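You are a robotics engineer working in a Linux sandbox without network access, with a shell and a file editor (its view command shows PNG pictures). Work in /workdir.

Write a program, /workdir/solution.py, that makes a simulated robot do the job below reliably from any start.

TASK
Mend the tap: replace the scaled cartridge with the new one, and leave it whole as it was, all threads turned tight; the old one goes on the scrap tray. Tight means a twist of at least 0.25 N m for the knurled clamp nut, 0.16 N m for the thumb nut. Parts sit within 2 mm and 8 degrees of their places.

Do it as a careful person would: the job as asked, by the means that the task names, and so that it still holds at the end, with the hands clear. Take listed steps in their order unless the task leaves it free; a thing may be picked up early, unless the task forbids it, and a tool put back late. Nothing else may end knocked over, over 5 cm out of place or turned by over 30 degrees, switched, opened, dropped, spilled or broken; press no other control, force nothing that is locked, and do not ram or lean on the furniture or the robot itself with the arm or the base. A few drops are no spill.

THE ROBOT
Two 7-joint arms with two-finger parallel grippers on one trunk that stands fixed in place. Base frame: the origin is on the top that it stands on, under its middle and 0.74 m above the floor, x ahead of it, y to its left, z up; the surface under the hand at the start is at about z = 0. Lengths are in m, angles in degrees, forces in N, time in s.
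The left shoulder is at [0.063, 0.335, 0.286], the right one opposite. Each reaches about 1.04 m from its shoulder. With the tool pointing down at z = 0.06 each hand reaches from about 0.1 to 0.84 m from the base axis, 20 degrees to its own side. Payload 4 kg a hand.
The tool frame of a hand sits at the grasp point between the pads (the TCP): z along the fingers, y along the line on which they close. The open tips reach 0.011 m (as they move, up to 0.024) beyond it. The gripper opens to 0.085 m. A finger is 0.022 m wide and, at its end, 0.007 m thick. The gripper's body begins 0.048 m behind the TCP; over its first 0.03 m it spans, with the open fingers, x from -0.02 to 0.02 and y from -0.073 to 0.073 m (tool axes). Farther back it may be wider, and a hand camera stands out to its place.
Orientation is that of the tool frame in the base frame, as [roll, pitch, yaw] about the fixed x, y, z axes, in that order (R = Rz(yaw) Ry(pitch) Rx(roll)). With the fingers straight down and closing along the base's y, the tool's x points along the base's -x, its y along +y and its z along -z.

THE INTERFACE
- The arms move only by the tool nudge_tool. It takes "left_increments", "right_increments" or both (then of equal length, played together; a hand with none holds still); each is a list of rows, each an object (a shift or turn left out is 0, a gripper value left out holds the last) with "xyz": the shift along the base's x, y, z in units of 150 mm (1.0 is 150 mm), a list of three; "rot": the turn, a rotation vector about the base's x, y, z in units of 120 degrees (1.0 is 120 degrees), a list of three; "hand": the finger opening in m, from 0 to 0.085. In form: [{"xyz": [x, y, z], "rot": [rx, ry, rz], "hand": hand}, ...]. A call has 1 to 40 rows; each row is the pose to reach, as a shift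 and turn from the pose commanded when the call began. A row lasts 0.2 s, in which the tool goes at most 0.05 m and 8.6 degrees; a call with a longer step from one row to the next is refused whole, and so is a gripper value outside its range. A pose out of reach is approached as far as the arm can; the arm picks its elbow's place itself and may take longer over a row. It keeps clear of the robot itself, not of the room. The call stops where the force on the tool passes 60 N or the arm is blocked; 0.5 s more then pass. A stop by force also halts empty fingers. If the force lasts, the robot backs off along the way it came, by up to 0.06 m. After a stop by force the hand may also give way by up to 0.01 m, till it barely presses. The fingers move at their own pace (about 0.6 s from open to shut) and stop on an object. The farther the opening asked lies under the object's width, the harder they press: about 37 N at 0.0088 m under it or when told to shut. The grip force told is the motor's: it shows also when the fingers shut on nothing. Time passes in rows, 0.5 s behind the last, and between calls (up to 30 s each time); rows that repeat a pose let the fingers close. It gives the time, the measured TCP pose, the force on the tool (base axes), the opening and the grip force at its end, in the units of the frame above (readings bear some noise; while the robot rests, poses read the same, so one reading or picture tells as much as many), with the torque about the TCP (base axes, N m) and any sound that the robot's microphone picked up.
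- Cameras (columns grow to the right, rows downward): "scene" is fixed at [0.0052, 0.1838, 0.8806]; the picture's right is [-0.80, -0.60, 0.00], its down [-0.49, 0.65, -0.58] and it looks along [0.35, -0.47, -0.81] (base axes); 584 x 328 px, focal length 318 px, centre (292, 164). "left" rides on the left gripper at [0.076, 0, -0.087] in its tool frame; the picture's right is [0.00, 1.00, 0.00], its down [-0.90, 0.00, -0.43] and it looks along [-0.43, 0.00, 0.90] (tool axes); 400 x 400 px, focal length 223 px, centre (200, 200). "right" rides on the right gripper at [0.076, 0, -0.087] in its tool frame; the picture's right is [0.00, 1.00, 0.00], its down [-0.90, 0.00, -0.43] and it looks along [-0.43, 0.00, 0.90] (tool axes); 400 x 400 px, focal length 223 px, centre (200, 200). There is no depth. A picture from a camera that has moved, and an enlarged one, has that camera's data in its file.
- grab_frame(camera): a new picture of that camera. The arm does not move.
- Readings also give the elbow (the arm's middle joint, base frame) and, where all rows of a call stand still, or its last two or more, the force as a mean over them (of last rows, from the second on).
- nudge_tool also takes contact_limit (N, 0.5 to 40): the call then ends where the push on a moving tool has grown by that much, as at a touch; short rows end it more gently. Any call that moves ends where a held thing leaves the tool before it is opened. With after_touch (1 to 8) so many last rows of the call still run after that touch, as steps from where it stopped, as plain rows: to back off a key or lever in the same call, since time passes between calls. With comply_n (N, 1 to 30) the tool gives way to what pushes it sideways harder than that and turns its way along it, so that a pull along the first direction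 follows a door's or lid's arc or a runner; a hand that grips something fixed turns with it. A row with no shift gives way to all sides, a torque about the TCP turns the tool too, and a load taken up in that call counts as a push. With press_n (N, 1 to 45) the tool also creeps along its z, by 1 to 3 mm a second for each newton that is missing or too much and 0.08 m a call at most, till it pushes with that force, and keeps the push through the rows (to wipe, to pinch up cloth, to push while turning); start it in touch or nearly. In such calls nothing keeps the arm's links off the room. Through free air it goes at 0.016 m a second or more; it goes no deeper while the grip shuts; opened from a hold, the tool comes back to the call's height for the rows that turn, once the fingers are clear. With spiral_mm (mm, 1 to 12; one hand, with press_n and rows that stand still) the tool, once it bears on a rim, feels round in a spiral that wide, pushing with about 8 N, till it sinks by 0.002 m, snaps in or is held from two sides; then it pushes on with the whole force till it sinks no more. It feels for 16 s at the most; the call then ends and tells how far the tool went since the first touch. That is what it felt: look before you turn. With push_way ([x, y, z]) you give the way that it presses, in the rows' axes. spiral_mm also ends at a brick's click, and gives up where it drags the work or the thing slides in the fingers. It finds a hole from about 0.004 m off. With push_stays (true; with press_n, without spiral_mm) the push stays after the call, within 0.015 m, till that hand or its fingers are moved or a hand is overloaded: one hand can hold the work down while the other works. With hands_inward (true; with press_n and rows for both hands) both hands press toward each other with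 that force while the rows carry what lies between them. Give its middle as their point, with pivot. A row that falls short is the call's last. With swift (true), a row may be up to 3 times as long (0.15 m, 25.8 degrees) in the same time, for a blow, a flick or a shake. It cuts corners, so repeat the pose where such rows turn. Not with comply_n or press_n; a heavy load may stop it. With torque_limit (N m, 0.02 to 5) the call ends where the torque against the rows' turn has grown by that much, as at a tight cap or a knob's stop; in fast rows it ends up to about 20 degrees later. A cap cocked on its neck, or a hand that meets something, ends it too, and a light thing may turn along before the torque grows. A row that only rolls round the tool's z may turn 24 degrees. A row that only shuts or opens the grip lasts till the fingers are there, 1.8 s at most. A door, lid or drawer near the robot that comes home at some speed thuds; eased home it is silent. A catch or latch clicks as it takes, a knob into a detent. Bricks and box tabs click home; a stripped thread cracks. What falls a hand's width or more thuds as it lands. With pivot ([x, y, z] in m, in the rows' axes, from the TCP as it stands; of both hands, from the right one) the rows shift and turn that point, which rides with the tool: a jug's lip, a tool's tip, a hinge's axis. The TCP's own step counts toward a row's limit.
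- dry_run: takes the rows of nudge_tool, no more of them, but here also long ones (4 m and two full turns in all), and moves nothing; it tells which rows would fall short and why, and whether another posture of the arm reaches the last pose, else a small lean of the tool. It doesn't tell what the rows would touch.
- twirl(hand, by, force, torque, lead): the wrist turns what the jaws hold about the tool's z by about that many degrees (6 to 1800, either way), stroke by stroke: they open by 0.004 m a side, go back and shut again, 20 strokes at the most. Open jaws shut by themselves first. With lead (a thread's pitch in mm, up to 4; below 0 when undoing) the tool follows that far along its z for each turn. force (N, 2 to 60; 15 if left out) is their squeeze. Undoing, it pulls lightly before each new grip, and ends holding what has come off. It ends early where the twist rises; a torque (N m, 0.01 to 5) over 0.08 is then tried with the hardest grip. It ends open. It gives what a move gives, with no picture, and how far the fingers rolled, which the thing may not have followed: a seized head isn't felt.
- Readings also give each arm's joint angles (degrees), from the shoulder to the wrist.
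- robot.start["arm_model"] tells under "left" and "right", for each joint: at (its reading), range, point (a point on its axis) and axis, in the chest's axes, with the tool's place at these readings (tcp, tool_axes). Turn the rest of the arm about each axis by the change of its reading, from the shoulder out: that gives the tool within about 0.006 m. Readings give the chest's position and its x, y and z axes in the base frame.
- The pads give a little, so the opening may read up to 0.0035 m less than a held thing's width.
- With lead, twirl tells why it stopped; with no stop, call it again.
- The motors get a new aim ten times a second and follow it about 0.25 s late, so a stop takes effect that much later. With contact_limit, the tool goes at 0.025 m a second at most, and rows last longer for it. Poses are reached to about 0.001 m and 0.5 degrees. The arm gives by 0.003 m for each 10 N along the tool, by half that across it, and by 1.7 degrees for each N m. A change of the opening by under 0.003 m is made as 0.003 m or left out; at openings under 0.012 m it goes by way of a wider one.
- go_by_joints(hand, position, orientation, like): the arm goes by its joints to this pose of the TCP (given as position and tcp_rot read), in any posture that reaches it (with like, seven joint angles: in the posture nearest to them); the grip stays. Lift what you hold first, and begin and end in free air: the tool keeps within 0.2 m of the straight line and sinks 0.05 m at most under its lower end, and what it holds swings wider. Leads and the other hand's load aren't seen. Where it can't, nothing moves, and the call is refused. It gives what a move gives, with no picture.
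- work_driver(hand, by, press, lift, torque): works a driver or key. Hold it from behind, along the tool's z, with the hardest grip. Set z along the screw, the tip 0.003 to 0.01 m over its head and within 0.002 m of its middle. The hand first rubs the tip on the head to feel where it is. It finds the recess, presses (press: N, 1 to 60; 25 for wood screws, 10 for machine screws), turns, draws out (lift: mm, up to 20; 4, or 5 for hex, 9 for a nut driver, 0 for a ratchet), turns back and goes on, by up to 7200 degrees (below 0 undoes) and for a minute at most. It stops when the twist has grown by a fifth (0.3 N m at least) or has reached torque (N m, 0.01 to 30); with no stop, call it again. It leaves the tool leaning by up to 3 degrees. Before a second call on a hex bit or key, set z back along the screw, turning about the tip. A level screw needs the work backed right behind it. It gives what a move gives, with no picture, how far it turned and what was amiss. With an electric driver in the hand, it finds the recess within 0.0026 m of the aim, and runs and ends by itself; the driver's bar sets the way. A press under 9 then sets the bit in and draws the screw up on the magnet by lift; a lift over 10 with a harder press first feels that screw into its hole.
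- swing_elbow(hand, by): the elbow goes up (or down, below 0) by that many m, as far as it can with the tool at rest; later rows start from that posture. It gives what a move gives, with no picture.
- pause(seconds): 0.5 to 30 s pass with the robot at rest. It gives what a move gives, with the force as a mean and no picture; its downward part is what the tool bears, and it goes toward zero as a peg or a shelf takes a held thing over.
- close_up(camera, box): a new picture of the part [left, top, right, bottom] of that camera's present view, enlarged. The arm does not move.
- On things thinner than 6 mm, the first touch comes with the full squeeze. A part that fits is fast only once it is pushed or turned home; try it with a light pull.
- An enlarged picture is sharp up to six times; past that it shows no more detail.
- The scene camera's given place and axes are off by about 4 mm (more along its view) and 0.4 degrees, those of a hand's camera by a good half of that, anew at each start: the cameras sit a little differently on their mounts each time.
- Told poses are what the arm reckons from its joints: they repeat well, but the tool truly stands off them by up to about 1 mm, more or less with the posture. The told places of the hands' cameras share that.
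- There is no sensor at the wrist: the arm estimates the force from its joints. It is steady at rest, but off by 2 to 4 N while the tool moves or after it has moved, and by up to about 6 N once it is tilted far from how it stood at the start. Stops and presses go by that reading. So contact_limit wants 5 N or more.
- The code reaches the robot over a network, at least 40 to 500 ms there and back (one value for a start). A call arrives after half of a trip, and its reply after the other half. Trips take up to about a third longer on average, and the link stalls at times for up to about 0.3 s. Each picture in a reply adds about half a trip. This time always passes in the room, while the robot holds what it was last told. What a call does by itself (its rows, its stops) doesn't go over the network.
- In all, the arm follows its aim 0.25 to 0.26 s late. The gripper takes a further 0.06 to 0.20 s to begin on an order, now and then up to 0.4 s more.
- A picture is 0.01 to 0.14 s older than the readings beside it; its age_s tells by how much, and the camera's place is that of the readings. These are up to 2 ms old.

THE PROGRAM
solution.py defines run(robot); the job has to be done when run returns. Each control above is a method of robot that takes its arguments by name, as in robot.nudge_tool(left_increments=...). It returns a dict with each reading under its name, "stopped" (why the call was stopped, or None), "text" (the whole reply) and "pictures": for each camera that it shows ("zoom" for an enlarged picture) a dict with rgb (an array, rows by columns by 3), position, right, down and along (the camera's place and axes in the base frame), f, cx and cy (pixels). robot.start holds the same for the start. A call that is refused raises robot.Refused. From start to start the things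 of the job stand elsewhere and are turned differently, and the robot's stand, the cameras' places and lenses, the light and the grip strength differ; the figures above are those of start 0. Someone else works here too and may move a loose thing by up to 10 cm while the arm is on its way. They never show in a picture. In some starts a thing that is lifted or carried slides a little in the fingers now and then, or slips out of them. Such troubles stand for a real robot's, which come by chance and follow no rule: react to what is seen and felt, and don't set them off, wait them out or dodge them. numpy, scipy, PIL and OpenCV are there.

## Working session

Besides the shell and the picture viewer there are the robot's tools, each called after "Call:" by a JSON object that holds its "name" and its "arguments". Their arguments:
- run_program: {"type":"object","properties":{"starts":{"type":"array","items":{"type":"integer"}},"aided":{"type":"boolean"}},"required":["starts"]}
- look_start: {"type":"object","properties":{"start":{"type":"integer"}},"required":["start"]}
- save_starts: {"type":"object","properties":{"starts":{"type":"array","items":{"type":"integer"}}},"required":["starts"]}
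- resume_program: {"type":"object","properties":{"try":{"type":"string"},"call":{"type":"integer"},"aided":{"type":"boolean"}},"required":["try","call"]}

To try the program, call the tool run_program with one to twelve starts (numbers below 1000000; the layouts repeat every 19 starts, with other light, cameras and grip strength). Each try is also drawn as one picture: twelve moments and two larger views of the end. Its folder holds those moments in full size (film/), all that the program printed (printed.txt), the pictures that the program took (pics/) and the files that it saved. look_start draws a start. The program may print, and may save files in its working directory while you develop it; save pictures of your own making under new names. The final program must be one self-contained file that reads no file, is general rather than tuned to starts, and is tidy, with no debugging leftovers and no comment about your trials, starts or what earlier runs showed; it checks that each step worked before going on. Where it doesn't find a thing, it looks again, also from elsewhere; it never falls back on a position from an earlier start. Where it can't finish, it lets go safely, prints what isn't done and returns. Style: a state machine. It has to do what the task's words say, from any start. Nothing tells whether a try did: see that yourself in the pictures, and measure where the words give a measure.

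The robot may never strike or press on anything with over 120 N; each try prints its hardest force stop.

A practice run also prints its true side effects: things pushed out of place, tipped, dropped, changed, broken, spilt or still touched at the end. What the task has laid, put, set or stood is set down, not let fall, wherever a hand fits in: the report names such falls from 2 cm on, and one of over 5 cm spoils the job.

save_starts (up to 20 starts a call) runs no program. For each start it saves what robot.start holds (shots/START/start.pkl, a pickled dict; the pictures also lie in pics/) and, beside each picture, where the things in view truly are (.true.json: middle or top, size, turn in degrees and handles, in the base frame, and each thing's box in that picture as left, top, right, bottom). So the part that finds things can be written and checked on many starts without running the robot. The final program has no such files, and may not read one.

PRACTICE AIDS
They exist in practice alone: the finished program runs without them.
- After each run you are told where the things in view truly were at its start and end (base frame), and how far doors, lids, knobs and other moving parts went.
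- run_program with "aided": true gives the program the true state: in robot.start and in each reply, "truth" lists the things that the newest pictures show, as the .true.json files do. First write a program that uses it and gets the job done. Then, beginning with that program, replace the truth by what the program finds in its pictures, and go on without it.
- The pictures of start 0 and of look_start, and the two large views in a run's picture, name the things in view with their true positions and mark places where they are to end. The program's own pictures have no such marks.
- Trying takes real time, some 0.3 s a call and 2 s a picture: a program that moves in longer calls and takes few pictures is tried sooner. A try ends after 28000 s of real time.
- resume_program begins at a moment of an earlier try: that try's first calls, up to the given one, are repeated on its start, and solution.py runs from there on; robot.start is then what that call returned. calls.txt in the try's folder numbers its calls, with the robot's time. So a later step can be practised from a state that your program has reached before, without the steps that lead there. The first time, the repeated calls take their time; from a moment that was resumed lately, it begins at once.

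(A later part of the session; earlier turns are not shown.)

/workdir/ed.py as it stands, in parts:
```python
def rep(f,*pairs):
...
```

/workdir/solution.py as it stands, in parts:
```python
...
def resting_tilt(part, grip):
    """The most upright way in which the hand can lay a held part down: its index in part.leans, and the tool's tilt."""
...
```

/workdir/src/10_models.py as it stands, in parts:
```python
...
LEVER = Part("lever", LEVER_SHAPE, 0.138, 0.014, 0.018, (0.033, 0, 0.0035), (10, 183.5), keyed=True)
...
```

```bash
cd /workdir && cat src/00_head.py src/30_arm.py; cat mk.py ed.py; cat lg.sh
```

```text
"""Replace the cartridge of a mixer tap with a two-armed robot.

The arm farther from the tap does the work; the nearer one holds the tap's board
down while push fits are pulled. Parts are located by fitting their outlines to
pictures of the hand camera, which is first calibrated on the lever's two dots.
Lengths are in m, angles in degrees, poses are 4 x 4 matrices in the base frame.
"""
from collections import Counter
from contextlib import suppress
from dataclasses import dataclass, field, replace
from functools import partial
from itertools import chain, islice, product

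import cv2
import numpy as np
from scipy import ndimage
from scipy.optimize import least_squares
from scipy.spatial import KDTree
from scipy.spatial.transform import Rotation

MM = 0.001
UP = np.array([0.0, 0.0, 1.0])


class Trouble(Exception):
    """A step did not work, but may be tried again."""


# ---------------------------------------------------------------- geometry

def wrap(angle):
    return (angle + 180.0) % 360.0 - 180.0


def heading(angle):
    return np.array([np.cos(np.radians(angle)), np.sin(np.radians(angle)), 0.0])


def bearing(vector):
    return float(np.degrees(np.arctan2(vector[1], vector[0])))


def norm(vectors):
    return np.linalg.norm(vectors, axis=-1)


def unit(vectors):
    return vectors / np.maximum(norm(vectors), 1e-12)[..., None]


def pose(position=(0, 0, 0), turn=(0, 0, 0)):
    """The pose with this position and this rotation vector."""
    matrix = np.eye(4)
    matrix[:3, :3] = Rotation.from_rotvec(np.array(turn, float), degrees=True).as_matrix()
    matrix[:3, 3] = position
    return matrix


def inverse(frame):
    return np.linalg.inv(frame)


def apply(frame, points):
    return np.asarray(points) @ frame[:3, :3].T + frame[:3, 3]


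def shifted(frame, offset):
    moved = frame.copy()
    moved[:3, 3] += offset
    return moved


def at_height(frame, z):
    return shifted(frame, UP * (z - frame[2, 3]))


def turn_of(frame):
    return Rotation.from_matrix(frame[:3, :3]).as_rotvec(degrees=True)


def lean_of(frame):
    """Angle between the frame's z and the vertical."""
    return float(np.degrees(np.arccos(np.clip(frame[2, 2], -1, 1))))


def on_its_side(frame):
    return 45 < lean_of(frame) < 135


def yaw_of(frame):
    """The turn about the vertical that is left when the lean is taken out."""
    return bearing([frame[0, 0] + frame[1, 1], frame[1, 0] - frame[0, 1]])


def distance(frame, other):
    """How far two poses are apart, a degree counting as a millimetre."""
    return max(norm((frame - other)[:3, 3]), norm(turn_of(frame @ inverse(other))) * MM)


FLIP = pose(turn=(180, 0, 0))


def tool_pose(position, azimuth, tilt=0.0):
    """Fingers down, the camera toward azimuth; a tilt swings the tips toward the camera's side."""
    return pose(position, UP * azimuth) @ FLIP @ pose(turn=(0, tilt, 0))


# ---------------------------------------------------------------- the arms

OPEN = 0.085
TOUCH = 7.0  # N
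EASY_POSTURE = [0, 15, 0, 80, 0, 85, 0]


def azimuth_of(tool):
    return yaw_of(tool @ FLIP)


class Arm:
    """One arm with its gripper and its camera."""

    def __init__(self, robot, name):
        start, model = robot.start, robot.start["arm_model"][name]
        self.robot, self.name = robot, name
        self.shoulder = np.add(start["chest position"], model["point"][1])
        self.hand_length = norm(np.subtract(model["tcp"], model["point"][5]))
        self.roll_sign = np.sign(np.dot(model["axis"][6], model["tool_axes"][2]))
        self.read(start)
        self.whole_picture = start["pictures"][name]
        self.mount = inverse(self.tool) @ camera_pose(self.whole_picture)
        self.correction = np.eye(4)
        self.least_opening = None  # set while something is held

    def read(self, reply):
        position, angles, self.opening, force, self.joints, elbow = (
            reply[f"{self.name}_{key}"]
            for key in ("position", "tcp_rot", "opening", "contact_force", "joint angles", "elbow"))
        self.tool = pose(position, Rotation.from_euler("xyz", angles, degrees=True).as_rotvec(degrees=True))
        self.force = np.array(force)
        by_joints = bearing(self.wrist(self.tool) - elbow) - self.roll_sign * self.joints[6]
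        self.azimuth = by_joints + wrap(azimuth_of(self.tool) - by_joints)

    def call(self, control, **arguments):
        """Use a control of the robot; gives why it stopped early, if it did."""
        reply = getattr(self.robot, control)(**arguments)
        self.read(reply)
        stopped = reply["stopped"] or ""
        if self.least_opening and self.opening < self.least_opening:
            self.least_opening = None
            raise Trouble("it slipped out of the fingers")
        return stopped

    # ---- reach

    def wrist(self, tool):
        return tool[:3, 3] - self.hand_length * tool[:3, 2]

    def bearing_to(self, point):
        return bearing(point - self.shoulder)

    def roll(self, tool):
        return wrap(azimuth_of(tool) - self.bearing_to(self.wrist(tool)))

    def span(self, tool):
        """The wrist's level distance from the shoulder, and the least and the most that it may be."""
        offset = self.wrist(tool) - self.shoulder
        least = np.interp(offset[2], (0, 0.15, 0.25, 0.4), (0.27, 0.24, 0.32, 0.37))
        return norm(offset[:2]), least, np.sqrt(max(0.705 ** 2 - offset[2] ** 2, least ** 2))

    def suits(self, tool):
        """A quick test of whether the arm can take this pose."""
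        span, least, most = self.span(tool)
        return least < span < most and abs(self.roll(tool)) < 155 and abs(self.bearing_to(self.wrist(tool))) < 115

    def drawn_in(self, tool):
        """The pose, shifted toward or away from the shoulder as far as the arm's reach demands."""
        span, least, most = self.span(tool)
        return shifted(tool, heading(self.bearing_to(self.wrist(tool))) * (np.clip(span, least, most + 5 * MM) - span))

    def ways(self, *goals):
        """The straight way through these poses, and one that first goes out in front, clear of the robot itself."""
        out = np.array([0.38, (self.tool[1, 3] + goals[0][1, 3]) / 2, 0.3])
        detour = [self.drawn_in(shifted(tool, out - tool[:3, 3])) for tool in (self.tool, goals[0])]
        return [self.route(way, 0.035) for way in (goals, [*detour, *goals])]

    def can_go(self, poses):
        thinned = poses[:-1:len(poses) // 20 + 1] + poses[-1:]
        with suppress(self.robot.Refused):
            return "fall short" not in self.robot.dry_run(**self.rows(thinned))["text"]
        return False

    def reaches(self, *goals):
        return any(self.can_go(way) for way in self.ways(*goals))

    # ---- moving

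    def route(self, goals, step=0.045, turn=8.0):
        """Poses in even steps through the goals, turning the way that the wrist allows."""
        def coordinates(tool, azimuth):
            return np.r_[tool[:3, 3], azimuth, turn_of(inverse(tool_pose((0, 0, 0), azimuth)) @ tool)]

        poses, last = [], coordinates(self.tool, self.azimuth)
        for goal in goals:
            change = wrap(azimuth_of(goal) - last[3])
            azimuth = last[3] + change if abs(change) < 20 else self.bearing_to(self.wrist(goal)) + self.roll(goal)
            way = coordinates(goal, azimuth) - last
            count = int(max(norm(way[:3]) / step, (abs(way[3]) + norm(way[4:])) / turn)) + 1
            for here in last + way * np.arange(1, count + 1)[:, None] / count:
                poses.append(tool_pose(here[:3], here[3]) @ pose(turn=here[4:]))
            last = last + way
        return poses

    def rows(self, poses, opening=None):
        rows, turn = [], np.zeros(3)
        for goal in poses:
            shortest = turn_of(goal @ inverse(self.tool))
            turn = min(shortest, shortest - 360 * unit(shortest), key=lambda option, last=turn: norm(option - last))
            rows.append({"xyz": ((goal - self.tool)[:3, 3] / 0.15).tolist(), "rot": (turn / 120).tolist()})
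        if opening is not None:
            rows[0]["hand"] = float(min(opening, OPEN))
        return {f"{self.name}_increments": rows}

    def follow(self, poses, opening=None, **options):
        size = len(poses) if len(poses) <= 32 else 21
        for done in range(0, len(poses), size):
            if done and self.miss(poses[done - 1]) > 0.5 * MM:
                if self.miss(poses[done - 1]) > 0.02:
                    return "it fell short"
                poses[done:done + 1] = self.route([poses[done]])
            stopped = self.call("nudge_tool", **self.rows(poses[done:done + size], opening), **options)
            if stopped:
                return stopped
        return ""

    def miss(self, goal):
        return distance(goal, self.tool)

    def move(self, *goals, opening=None, step=0.045, within=3 * MM):
        """Go through free air, and make sure of having arrived."""
        step = min(step, 0.028) if self.least_opening else step
        stopped = self.follow(self.route(goals, step), opening)
        for _ in range(2):
            if not stopped and within < self.miss(goals[-1]) < 0.03:
                stopped = self.follow(self.route(goals[-1:], step))
        if stopped or self.miss(goals[-1]) > max(within, 4 * MM):
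            raise Trouble(f"the {self.name} hand did not arrive. {stopped}")

    def rise(self, height, step=0.045):
        self.move(shifted(self.tool, UP * height), step=step, within=0.02)

    def tangled(self):
        """Whether the shoulder or the wrist has turned over."""
        swivel, lift, upper_roll, _, lower_roll, bend, _ = self.joints
        return abs(swivel) > 145 or lift < -10 or max(abs(upper_roll), abs(lower_roll)) > 115 or bend < 0

    def untangle(self):
        """Rise, stretch the wrist and bring the arm back into an easy posture, if it has left it."""
        if self.tangled():
            clear = at_height(self.tool, max(self.tool[2, 3], 0.22))
            self.follow(self.route([clear, self.drawn_in(at_height(self.tool, 0.4))], 0.028))
        if self.tangled() and self.tool[2, 3] > 0.25:
            ahead = np.clip(self.bearing_to(self.tool[:3, 3]), -40, 40)
            down = tool_pose(self.shoulder * (1, 1, 0) + 0.38 * heading(ahead) + UP * 0.4, ahead)
            level = tool_pose(self.wrist(down), ahead, 75) @ pose(UP * self.hand_length, UP * 90)
            for tool, like in ((level, self.joints), (level, EASY_POSTURE), (down, EASY_POSTURE)):
                angles = Rotation.from_matrix(tool[:3, :3]).as_euler("xyz", degrees=True)
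                with suppress(self.robot.Refused):
                    self.call("go_by_joints", hand=self.name, position=tool[:3, 3].tolist(),
                              orientation=angles.tolist(), like=list(like))

    def feel(self, goal, limit=TOUCH, step=2 * MM):
        """Creep toward a pose; tells whether something was touched on the way."""
        return bool(self.follow(self.route([goal], step), contact_limit=limit))

    def twist(self, angle, step, limit, pitch=0.0):
        """Turn about the vertical, following a thread; tells whether the torque grew to the limit."""
        angles = np.linspace(0, angle, round(abs(angle) / step) + 1)[1:]
        poses = [shifted(turned_by(self.tool, UP * each), UP * each / 360 * pitch * MM) for each in angles]
        return bool(self.follow(poses, torque_limit=limit))

    def press(self, force, rows=5, **options):
        return self.follow([self.tool] * rows, press_n=force, push_way=[0, 0, -1], **options)

    def set_fingers(self, opening):
        self.least_opening = None
        self.follow([self.tool], opening)

    # ---- looking

    def viewpoint(self, target, tool, away=0.18, slant=25.0):
        """The tool pose, shifted so that the camera sees a point so far away and at this angle off the tool's z."""
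        sight = np.array([-np.sin(np.radians(slant)), 0, np.cos(np.radians(slant))])
        return shifted(tool, target - apply(tool, self.mount[:3, 3] + away * sight))

    def look(self, target=None, size=None):
        """The camera's whole view, or an enlarged one that is so wide at a point."""
        if target is None:
            picture = self.robot.grab_frame(camera=self.name)["pictures"][self.name]
        else:
            whole = self.whole_picture
            extent = np.array(np.shape(whole["rgb"])[1::-1])
            local = apply(inverse(self.tool @ self.mount @ self.correction), target)
            scale = whole["f"] / max(local[2], 0.02)
            half = int(np.clip(size * scale / 2, extent.min() / 12, extent.min() / 2))
            middle = np.clip(local[:2] * scale + (whole["cx"], whole["cy"]), half, extent - half).astype(int)
            box = np.r_[middle - half, middle + half].tolist()
            picture = self.robot.close_up(camera=self.name, box=box)["pictures"]["zoom"]
        return View(picture, self.correction, self.tool, self.opening)


import sys,glob,base64,zlib
s=''.join(open(f).read() for f in sorted(glob.glob('/workdir/src/*.py')))
a=sys.argv[1:]
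if a[:1]!=['final']:
    s+=open('/workdir/dev/hook.py').read()
    for x in a:
        if x.endswith('.py'): s+=open(x).read()
    a=[x for x in a if not x.endswith('.py')]
    if a: s+='\nRESUME=(%s,%r)\n'%(a[1],base64.b64encode(zlib.compress(open('/workdir/runs/%s/s%s.pkl'%tuple(a[:2]),'rb').read())))
compile(s,'s','exec');open('/workdir/solution.py','w').write(s)
def rep(f,*pairs):
    import glob
    f=glob.glob('/workdir/src/%s*'%f)[0] if '/' not in f else f
    s=open(f).read()
    for a,b in zip(pairs[::2],pairs[1::2]):
        if isinstance(a,tuple):
            i=s.index(a[0]);j=s.index(a[1],i) if a[1] else len(s);s=s[:i]+b+s[j:]
        else:
            assert s.count(a)==1,(s.count(a),a);s=s.replace(a,b)
    open(f,'w').write(s)
cut -c1-200 /workdir/runs/$1/log.txt | sed 's/stopped in row [0-9]* ([a-z]* hand): the force on the tool changed.*/TOUCH/; s/  */ /g; s/(.contact_limit., 7.0)/feel/; s/ nudge//; s/(.lead., [-0-9.]*) //; s/.fingers rolled.: //' | grep -v '^ *\(File\|~\|state =\|return\|try\)'
```

```bash
cd /workdir && ls runs | tail -8; sh lg.sh 053* 2>/dev/null | tail -5; d=$(ls runs | tail -1); sh lg.sh $d | grep -n -B14 -A14 'turn_lever_over' | head -90; cat pv.py
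```

```text
049_start78
049_start80
049_start81
049_start82
050_start73
051_start73
052_start73
053_start63
 assert _N[0] < (RESUME[0] + 260 if RESUME else 950), 'cap'
 ^^^^^^^^^^^^^^^^^^^^^^^^^^^^^^^^^^^^^^^^^^^^
AssertionError: cap

END cpu 51
123- fit_leaning fit p[35, 36] 0.41 [352.4 179. 15. ] y-146.4 l169.6 0.5s
124- fit_leaning fit p[35, 36] 0.25 [351.1 176. 21.2] y123.9 l145.7 0.5s
125- fit_leaning fit p[35, 36] 0.37 [352.7 178.9 14.6] y-85.4 l164.9 0.5s
126- fit_leaning fit p[35, 36] 0.43 [352.3 178.9 1. ] y0.0 l1.9 0.1s
127- fit_leaning fit p[35, 36] 0.17 [352.4 178.6 1.3] y-128.9 l5.8 0.5s
128- fit_leaning fit p[35, 36] 0.47 [352.6 178.9 15. ] y-148.7 l166.7 0.5s
129- fit_leaning fit p[35, 36] 0.42 [352.4 179.1 0.9] y6.2 l0.7 0.1s
130- fit_leaning fit p[35, 36] 0.21 [352.3 178.5 1.6] y-130.6 l2.4 0.5s
131- fit_leaning fit p[35, 36] 0.47 [352.7 178.9 15.1] y-145.4 l167.0 0.5s
132-== #776 t1493 fetch lever
133- check_place fit p[37] 0.49 [352.4 178.6 15.1] y46.3 l176.5 0.2s
134- #785 l feel [293.5 117.2 28. ] F [-2.6 -1.7 -0.3] M0.05 w33.6 
135- #786 l [293.5 117.2 28.1] F [-2.4 -1.9 0.2] M0.04 w18.8 
136-== #787 t1522 set_on lever
137:== #787 t1522 turn_lever_over lever
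138- check_grip fit p[38] 0.41 [352.2 178.5 55.7] y51.6 l176.4 0.1s
139- check_grip fit p[38] 0.50 [361.8 187.8 52.7] y51.9 l176.1 0.2s
140- grip [-61.3 0. 60.44] pitch 140.6 spin -180.0 -> [-70.72 -0.77 70.34] pitch 140.3 spin -179.2 None
141- dry left hand would fall short: row 7, 8, 9, 10, 11, 12, 13, 14 (row 7: joint 4 at its end (1 is at the shoulder); short by 0.001 m an
142- #795 l feel [347.4 137.6 109. ] F [-3.8 0.2 0. ] M-0.17 w18.8 
143- #796 l feel [348.1 137.7 89.1] F [-2.2 -0.8 -1. ] M0.15 w18.8 
144-!! TROUBLE it did not touch down
145-== #796 t1547 recover lever
146-== #797 t1548 put_down lever
147- check_grip fit p[39] 0.22 [382.3 182.3 18.4] y-129.5 l62.1 0.1s
148- check_grip fit p[39] 0.36 [387.3 188. 17.3] y-129.4 l52.2 0.2s
149- grip [-70.72 -0.77 70.34] pitch 140.3 spin -179.2 -> [-68.39 -5.42 79.55] pitch 130.4 spin -176.6 None
150- dry left hand would fall short: row 4, 5, 6, 7, 8, 9, 10, 11, 12, 13, 14, 15, 16, 17, 18, 19, 20 (row 4: the arm would meet the robot'
151- dry left hand would fall short: row 15, 16, 17, 18 (row 15: joint 1 at its end (1 is at the shoulder); short by 0.001 m and 4.0 degree
import sys,os
exec(open('/workdir/dev/load.py').read())
a=sys.argv[1:];n=int(a[0]);ims=[]
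for x in a[1:]:
    if '_' in x: run=x;continue
    raw=x.endswith('r');ed=x.endswith('e');x=x.rstrip('re');v=LV(run+'/p'+x)
    im=v.rgb.astype(np.uint8).copy();f='/workdir/runs/%s/o%s.npy'%(run,x);t=run+' p'+x
    if ed: im=np.dstack([(norm(v.edge_field(0.9))*255).astype(np.uint8)]*3)
    if os.path.exists(f) and not raw:
        o=np.load(f);t+=' %.2f'%o[0,0]
        for u in o[1:]: cv2.circle(im,(int(round(u[0]*8)),int(round(u[1]*8))),5,(255,0,255),-1,cv2.LINE_AA,3)
    cv2.putText(im,t,(4,16),0,0.5,(0,0,0),3);cv2.putText(im,t,(4,16),0,0.5,(255,255,0),1);ims.append(im)
montage(ims,n)
```

```bash
cd /workdir && python pv.py 3 053_start63 37 38 39 37r 38r 39r
```

```text
(no output)
```

View /workdir/v/a.png

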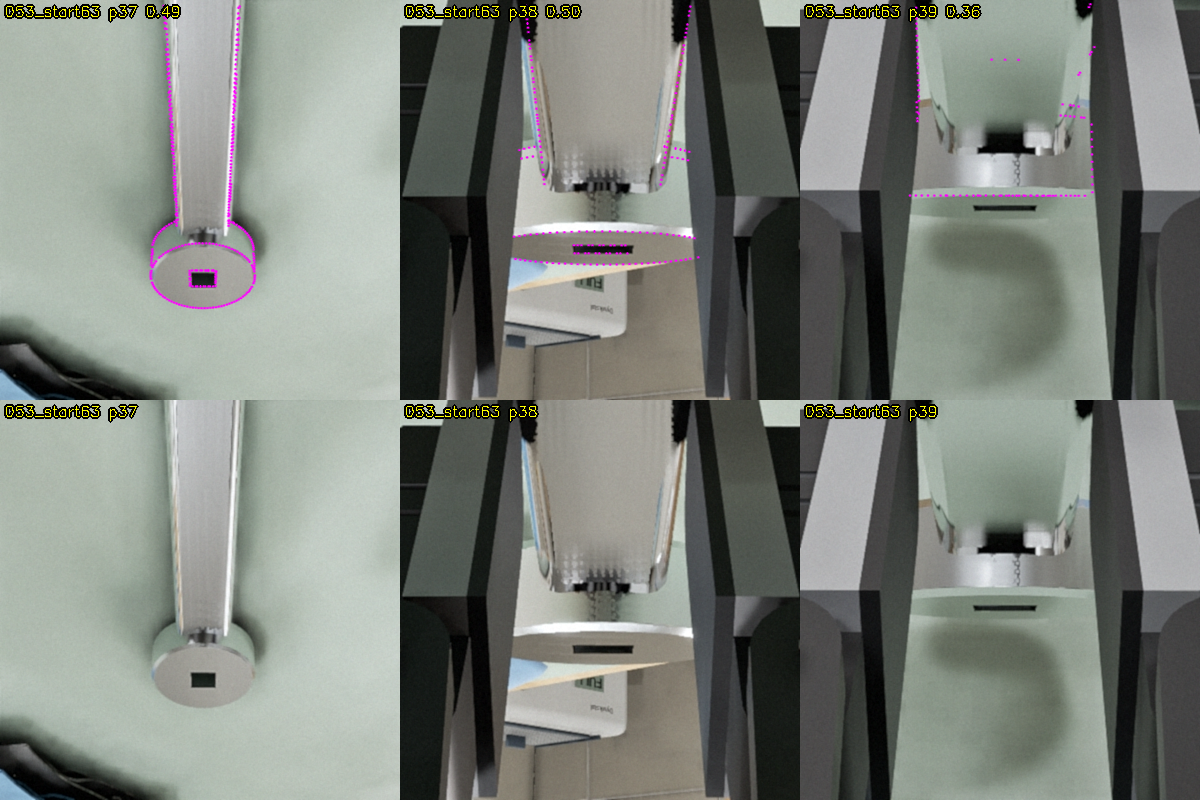

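```bash
cd /workdir && python - <<'E'
from ed import rep
rep('50','''    def check_grip(self):
        """See how the held part sits between the fingers."""
''','''    def holds_lever_upside_down(self):
        return self.held is LEVER and resting_tilt(LEVER, self.grip)[0] > 0

    def check_grip(self):
        """See how the held part sits between the fingers, unless they hide too much of it."""
        if self.holds_lever_upside_down():
            return
''')
rep('60','''        self.check_grip()
        facing = np.sign''','''        facing = np.sign''','''            upside_down = part is LEVER and resting_tilt(part, self.grip)[0] > 0
''','','''if upside_down and hub_ahead else''','''if self.holds_lever_upside_down() and hub_ahead else''')
E
python mk.py final && python dev/lint.py; wc solution.py; md5sum solution.py; cp solution.py dev/final1.py; cat src/10_models.py | head -250
```

```text
unused top ['run']
Trouble unused []
Shape unused []
Part unused []
View unused []
Arm unused []
Bench unused []
Fitter unused []
Repair unused []
attrs set, unread set()
2045 lines; [181, 65, 0, 0]
  2044  11854 101051 solution.py
7378826640f9ce80ffd5490fa8f69eac  solution.py
# ---------------------------------------------------------------- the things

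# Hue, its tolerance and the least saturation of the colours that are looked for.
HUES = {"red": (0, 12, 0.4), "pale red": (8, 18, 0.3), "blue": (212, 22, 0.3), "pale blue": (205, 28, 0.2),
        "brass": (45, 12, 0.45), "wood": (34, 13, 0.2)}


def no_points():
    return np.zeros((0, 3))


@dataclass
class Shape:
    """What a camera can see of a thing: sharp edges, silhouettes and colours."""

    points: np.ndarray = field(default_factory=no_points)
    tangents: np.ndarray = field(default_factory=no_points)
    silhouettes: list = field(default_factory=list)  # each gives points and tangents for an eye
    solids: list = field(default_factory=list)  # each tells which points lie inside
    paints: list = field(default_factory=list)  # colour name, points

    def __add__(self, other):
        return Shape(np.vstack([self.points, other.points]), np.vstack([self.tangents, other.tangents]),
                     self.silhouettes + other.silhouettes, self.solids + other.solids, self.paints + other.paints)

    def moved(self, frame):
        back = inverse(frame)

        def carried(points, tangents):
            return apply(frame, points), tangents @ frame[:3, :3].T

        return Shape(*carried(self.points, self.tangents),
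                     [lambda eye, rim=rim: carried(*rim(apply(back, eye))) for rim in self.silhouettes],
                     [lambda points, test=test: test(apply(back, points)) for test in self.solids],
                     [(name, apply(frame, points)) for name, points in self.paints])

    def contains(self, points):
        return np.any([test(points) for test in self.solids], axis=0)

    def without(self, other):
        keep = ~other.contains(self.points)
        return Shape(self.points[keep], self.tangents[keep], self.silhouettes,
                     [lambda points: self.contains(points) & ~other.contains(points)], self.paints)

    def unhidden(self, points, eye):
        steps = np.r_[0.6:44:1.3, 44:150:5] * MM
        return ~self.contains(points[:, None] + steps[:, None] * unit(eye - points)[:, None]).any(1)

    def outline(self, eye, every=1):
        """Points and tangents of the edges and silhouettes that show from a place."""
        pieces = [(self.points, self.tangents)] + [rim(eye) for rim in self.silhouettes]
        points, tangents = (np.vstack(arrays)[::every] for arrays in zip(*pieces))
        seen = self.unhidden(points, eye)
        return points[seen], tangents[seen]


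def spokes(angles):
    return np.column_stack([np.cos(angles), np.sin(angles), np.zeros(len(angles))])


# The makers of shapes take millimetres.

def ring(radius, height):
    outward = spokes(np.linspace(0, 2 * np.pi, int(5 * radius) + 6, endpoint=False))
    return Shape((outward * radius + UP * height) * MM, np.cross(UP, outward))


def rings(*sizes):
    return sum((ring(*size) for size in sizes), Shape())


def lines(*corners, pitch=1.2):
    shape = Shape()
    for start, end in zip(np.array(corners[:-1], float), np.array(corners[1:], float)):
        count = max(int(norm(end - start) / pitch), 2)
        points = start + (end - start) * (np.arange(count)[:, None] + 0.5) / count
        shape += Shape(points * MM, np.tile(unit(end - start), (count, 1)))
    return shape


def oblong(x0, x1, half_width, z, pitch=1.2):
    corners = [(x, side * half_width, z) for x, side in ((x0, -1), (x1, -1), (x1, 1), (x0, 1))]
    return lines(*corners, corners[0], pitch=pitch)


def block(x0, x1, half_width, z0, z1):
    low, high = np.array([x0, -half_width, z0]) + 0.15, np.array([x1, half_width, z1]) - 0.15
    return Shape(solids=[lambda points: np.all((points > low * MM) & (points < high * MM), axis=-1)])


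def turned(*profile, bore=((-1, 0),)):
    """A solid of revolution from its (radius, height) corners, of which the first two make its steep wall."""
    (radii, heights), (bore_radii, bore_heights) = np.array(profile, float).T, np.array(bore, float).T
    levels = np.arange(heights[0] + 0.6, heights[1], 1.2)[:, None, None]

    def inside(points):
        radius, height = np.hypot(points[..., 0], points[..., 1]) / MM, points[..., 2] / MM
        return ((height > heights[0] + 0.15) & (height < heights[-1] - 0.15)
                & (radius < np.interp(height, heights, radii) - 0.2)
                & (radius > np.interp(height, bore_heights, bore_radii) + 0.2))

    def flanks(eye):
        spread = np.arccos(min(radii[0] * MM / max(norm(eye[:2]), 1e-6), 1))
        sides = spokes(np.arctan2(eye[1], eye[0]) + [-spread, spread])
        points = (sides * np.interp(levels, heights, radii) + levels * UP).reshape(-1, 3)
        return points * MM, np.tile(UP, (len(points), 1))

    return Shape(silhouettes=[flanks], solids=[inside])


def shoulder(radius, height, rounding):
    """The silhouette of a rounded top edge whose centre of curvature runs on a ring."""
    core = rings((radius, height), (radius, height))
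    outward = np.cross(core.tangents, UP)
    sides = np.repeat([1, -1], len(outward) // 2)

    def horizon(eye):
        away, below = ((core.points - eye) * outward).sum(1), height * MM - eye[2]
        slope = np.arctan2(below, away) + sides * np.arccos(np.maximum(-rounding * MM / np.hypot(away, below), -1))
        normals = outward * np.cos(slope)[:, None] + UP * np.sin(slope)[:, None]
        keep = slope % (2 * np.pi) < np.pi / 2
        return (core.points + rounding * MM * normals)[keep], core.tangents[keep]

    return Shape(silhouettes=[horizon])


def painted(colour, shape):
    return Shape(paints=[(colour, shape.points[::3])])


def tray(colour, length, width, height, inset, floor=4):
    """A tray whose rim shows its clearest edge so far inside its outline."""
    x, y = length / 2, width / 2
    return (block(-x, x, y, -1, height).without(block(7 - x, x - 7, y - 7, floor, 99))
            + oblong(inset - x, x - inset, y - inset, height, 2)
            + painted(colour, oblong(20 - x, x - 20, y - 20, floor, 3)))


DOT_RADIUS, DOT_SPACING = 2.5 * MM, 8.06 * MM
DOTS = np.array([[0.0278, -DOT_SPACING / 2, 0.0143], [0.0278, DOT_SPACING / 2, 0.0143]])  # red, blue
BOARD_TOP, TRAY_FLOOR = 0.030, 0.004

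# Each part's origin is the middle of its underside; x points along the key, the handle or the spout.
THUMB_NUT_SHAPE = (turned((12.1, 0), (12.25, 10.5), (10.4, 14.1)) + rings((12.1, 0), (10.4, 14.1), (2.7, 0))
                   + shoulder(12.15, 10.5, 0.1) + painted("black", rings((12.4, 5), (12, 12), (1.5, -0.1))))
HANDLE = (block(17, 92, 8.5, -8, 0) + lines((92.5, -7, -1), (92.5, 7, -1)) + lines((91, -2, -8), (91, 2, -8))
          + sum((lines((19, y, z), (91, y, z)) for y, z in product((-9, 9), (-1.5, -6.5))), Shape())
          ).moved(pose((0, 0, 0.0114), (0, -6, 0)))
LEVER_SHAPE = (turned((19.4, 0), (19.4, 12.1), (18, 14)).without(block(-5.1, 5.1, 5.1, -1, 15)) + HANDLE
               + rings((19.4, 0), (19.4, 12.1), (18, 14))
               + oblong(-4.8, 4.8, 4.8, 14, 0.6) + oblong(-4.8, 4.8, 4.8, 0, 0.6)
               + sum(((ring(2.5, 0.1) + painted(colour, ring(1, 0.1))).moved(pose(place, (0, -6, 0)))
                      for colour, place in zip(("pale red", "pale blue"), DOTS)), Shape()))
HUB_SHAPE = turned((19.4, 0), (19.4, 13)) + rings((19.4, 0), (19, 13), (5.4, 0), (5.4, 13))
DOME_SHAPE = (turned((23.5, 0), (23.5, 26.8), (22.2, 31.5), (18.7, 35), (15, 35.5), bore=((20.5, 32), (9.7, 32.4)))
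              + rings((23.5, 0), (20.5, 0), (9.7, 35.5), (9.7, 32.4)) + shoulder(14, 26.8, 9.5))
CLAMP_NUT_SHAPE = (turned((20.2, 0), (20.2, 22.5), (18.7, 25), bore=((16.5, 21.9), (9.4, 22)))
                   + rings((20.2, 0), (16.5, 0), (18.7, 25), (9.4, 25), (9.4, 22)) + shoulder(20.1, 22.5, 0.1)
                   + painted("brass", rings((14, 25.1), (20.3, 16), (18.3, -0.1))))
SPINDLE = (turned((9, 34), (9, 42)) + turned((2.5, 55.4), (2.5, 63), (1.5, 64)) + rings((9, 34), (9, 42), (1.5, 64))
           + block(-4.4, 4.4, 4.4, 42, 55.4) + oblong(-4.4, 4.4, 4.4, 55.4, 0.6) + oblong(-4.4, 4.4, 4.4, 42, 0.6)
           + sum((lines((x, y, 42), (x, y, 55.4)) for x, y in product((-4.4, 4.4), repeat=2)), Shape())
           + painted("brass", oblong(-4.6, 4.6, 4.6, 49, 0.4)))
KEY = (block(12, 15.7, 2.7, 2, 19.3) + oblong(12.3, 15.7, 2.7, 19.3, 0.5)
       + sum((lines((15.7, y, 6), (15.7, y, 19.3), pitch=0.6) for y in (-2.7, 2.7)), Shape()))
KEY_FACE = lines((15.8, 0, 6), (15.8, 0, 19.4), (13, 0, 19.4), pitch=0.4)
OLD_CARTRIDGE_SHAPE = turned((12.5, 0), (12.5, 34)) + rings((12.5, 1), (12.5, 34)) + SPINDLE + KEY
NEW_CARTRIDGE_SHAPE = (OLD_CARTRIDGE_SHAPE + rings((12.5, 4), (12.5, 7))
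                       + painted("blue", rings((12.6, 14), (10.7, 34.1)))
                       + painted("red", KEY_FACE))
BODY_SHAPE = ((turned((23.4, 90), (23.4, 102), bore=((12.9, 0),))
               + turned((16.3, 102), (16.3, 114.5), (15.7, 116), bore=((12.8, 114.8), (13.6, 116)))
               + rings((23.4, 102), (15.7, 116), (13.6, 116), (12.8, 114.8))).without(block(10, 18, 3.7, 95, 120))
              + sum((lines((16, y, 102), (16, y, 115), (13, y, 116)) for y in (-3.45, 3.45)), Shape()))
BOARD_SHAPE = (block(-75, 105, 67.5, 0, 30) + oblong(-73.7, 103, 65.7, 29.7, 2.5)
               + painted("wood", oblong(-65, 95, 56, 30.5, 4))
               + block(-24, 24, 24, 29, 91) + block(0, 118, 15, 50, 92))
WHOLE_TAP_SHAPE = BOARD_SHAPE + (HANDLE + rings((18, 14), (11, 27))).moved(pose(UP * 0.138))
SCRAP_TRAY_SHAPE, SPARES_TRAY_SHAPE = tray("red", 130, 100, 28, 3), tray("blue", 160, 110, 11, 0)
LEAFLET_SHAPE = (block(-305, 0, 210, -120, 0) + oblong(-303, -3, 210, 0, 4)
                 + oblong(-102, -33, 44, 0, 2).moved(pose((0, 0.159, 0)))).moved(pose(turn=(0, 62, 0)))


@dataclass(eq=False)
class Part:
    """A part of the tap and how it is handled."""

    name: str
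    shape: Shape
    seat: float  # height of its underside when it is home
    height: float
    width: float  # between the fingers
    grip: tuple  # the lowest place on it that the finger tips may reach
    leans: tuple = (0, 90, 180)  # the turns about its y at which it rests on a flat top, the upright one first
    ride: float = 0.0  # how far above its seat it rests until it is screwed or pressed home
    keyed: bool = False
    push_fit: bool = False
    pitch: float = 0.0  # of its thread, in mm
    torque: float = 0.0  # to tighten it, in N m
    spare: float = 0.016  # how much wider than the part the fingers open

    @property
    def opening(self):
        return self.width + self.spare

    def middle(self, place):
        return apply(place, (self.grip[0], 0, self.height / 2))

    def levels(self, place):
        return apply(place, self.shape.points)[:, 2]

    def laid(self, frame, spot):
        """The part turned like this frame, resting with its middle over a spot."""
        return shifted(frame, spot - np.r_[self.middle(frame)[:2], self.levels(frame).min()])

    def lies(self, spot, step, leans=None):
        """Every way in which it can rest over a spot, flat or else at these leans, in steps of so much yaw."""
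        frames = [pose(turn=(0, lean, 0)) for lean in leans or self.leans]
        return [self.laid(each, spot) for frame in frames
                for each in yawed(frame, range(0, 360, step) if self.keyed or 0 < round(lean_of(frame)) < 180 else [0])]


THUMB_NUT = Part("thumb nut", THUMB_NUT_SHAPE, 0.152, 0.014, 0.024, (0, 0, 0.0025), ride=0.003, pitch=0.8, torque=0.26)
LEVER = Part("lever", LEVER_SHAPE, 0.138, 0.014, 0.018, (0.033, 0, 0.0035), (10, 183.5), keyed=True)
HUB = Part("lever's hub", HUB_SHAPE, LEVER.seat, LEVER.height, 0.0388, (0, 0, 0))
DOME = Part("dome cover", DOME_SHAPE, 0.102, 0.0355, 0.0476, (0, 0, 0.011), ride=0.002, push_fit=True)
CLAMP_NUT = Part("clamp nut", CLAMP_NUT_SHAPE, 0.108, 0.025, 0.040, (0, 0, 0.004), ride=0.005, pitch=1.5, torque=0.38)
OLD_CARTRIDGE, NEW_CARTRIDGE = (
    Part(name, shape, 0.096, 0.064, 0.025, (0, 0, 0.022), (0, 90), keyed=True, push_fit=True)
    for name, shape in (("scaled cartridge", OLD_CARTRIDGE_SHAPE), ("new cartridge", NEW_CARTRIDGE_SHAPE)))
COVERS = [CLAMP_NUT, DOME, LEVER, THUMB_NUT]
MENDED = [NEW_CARTRIDGE] + COVERS
HANDLE_END, HUB_LEANS = np.array([0.075, 0, 0.0153]), (0, 30, 60)
SPINDLE_TOP, COLLAR_TOP = 0.160, 0.116
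```

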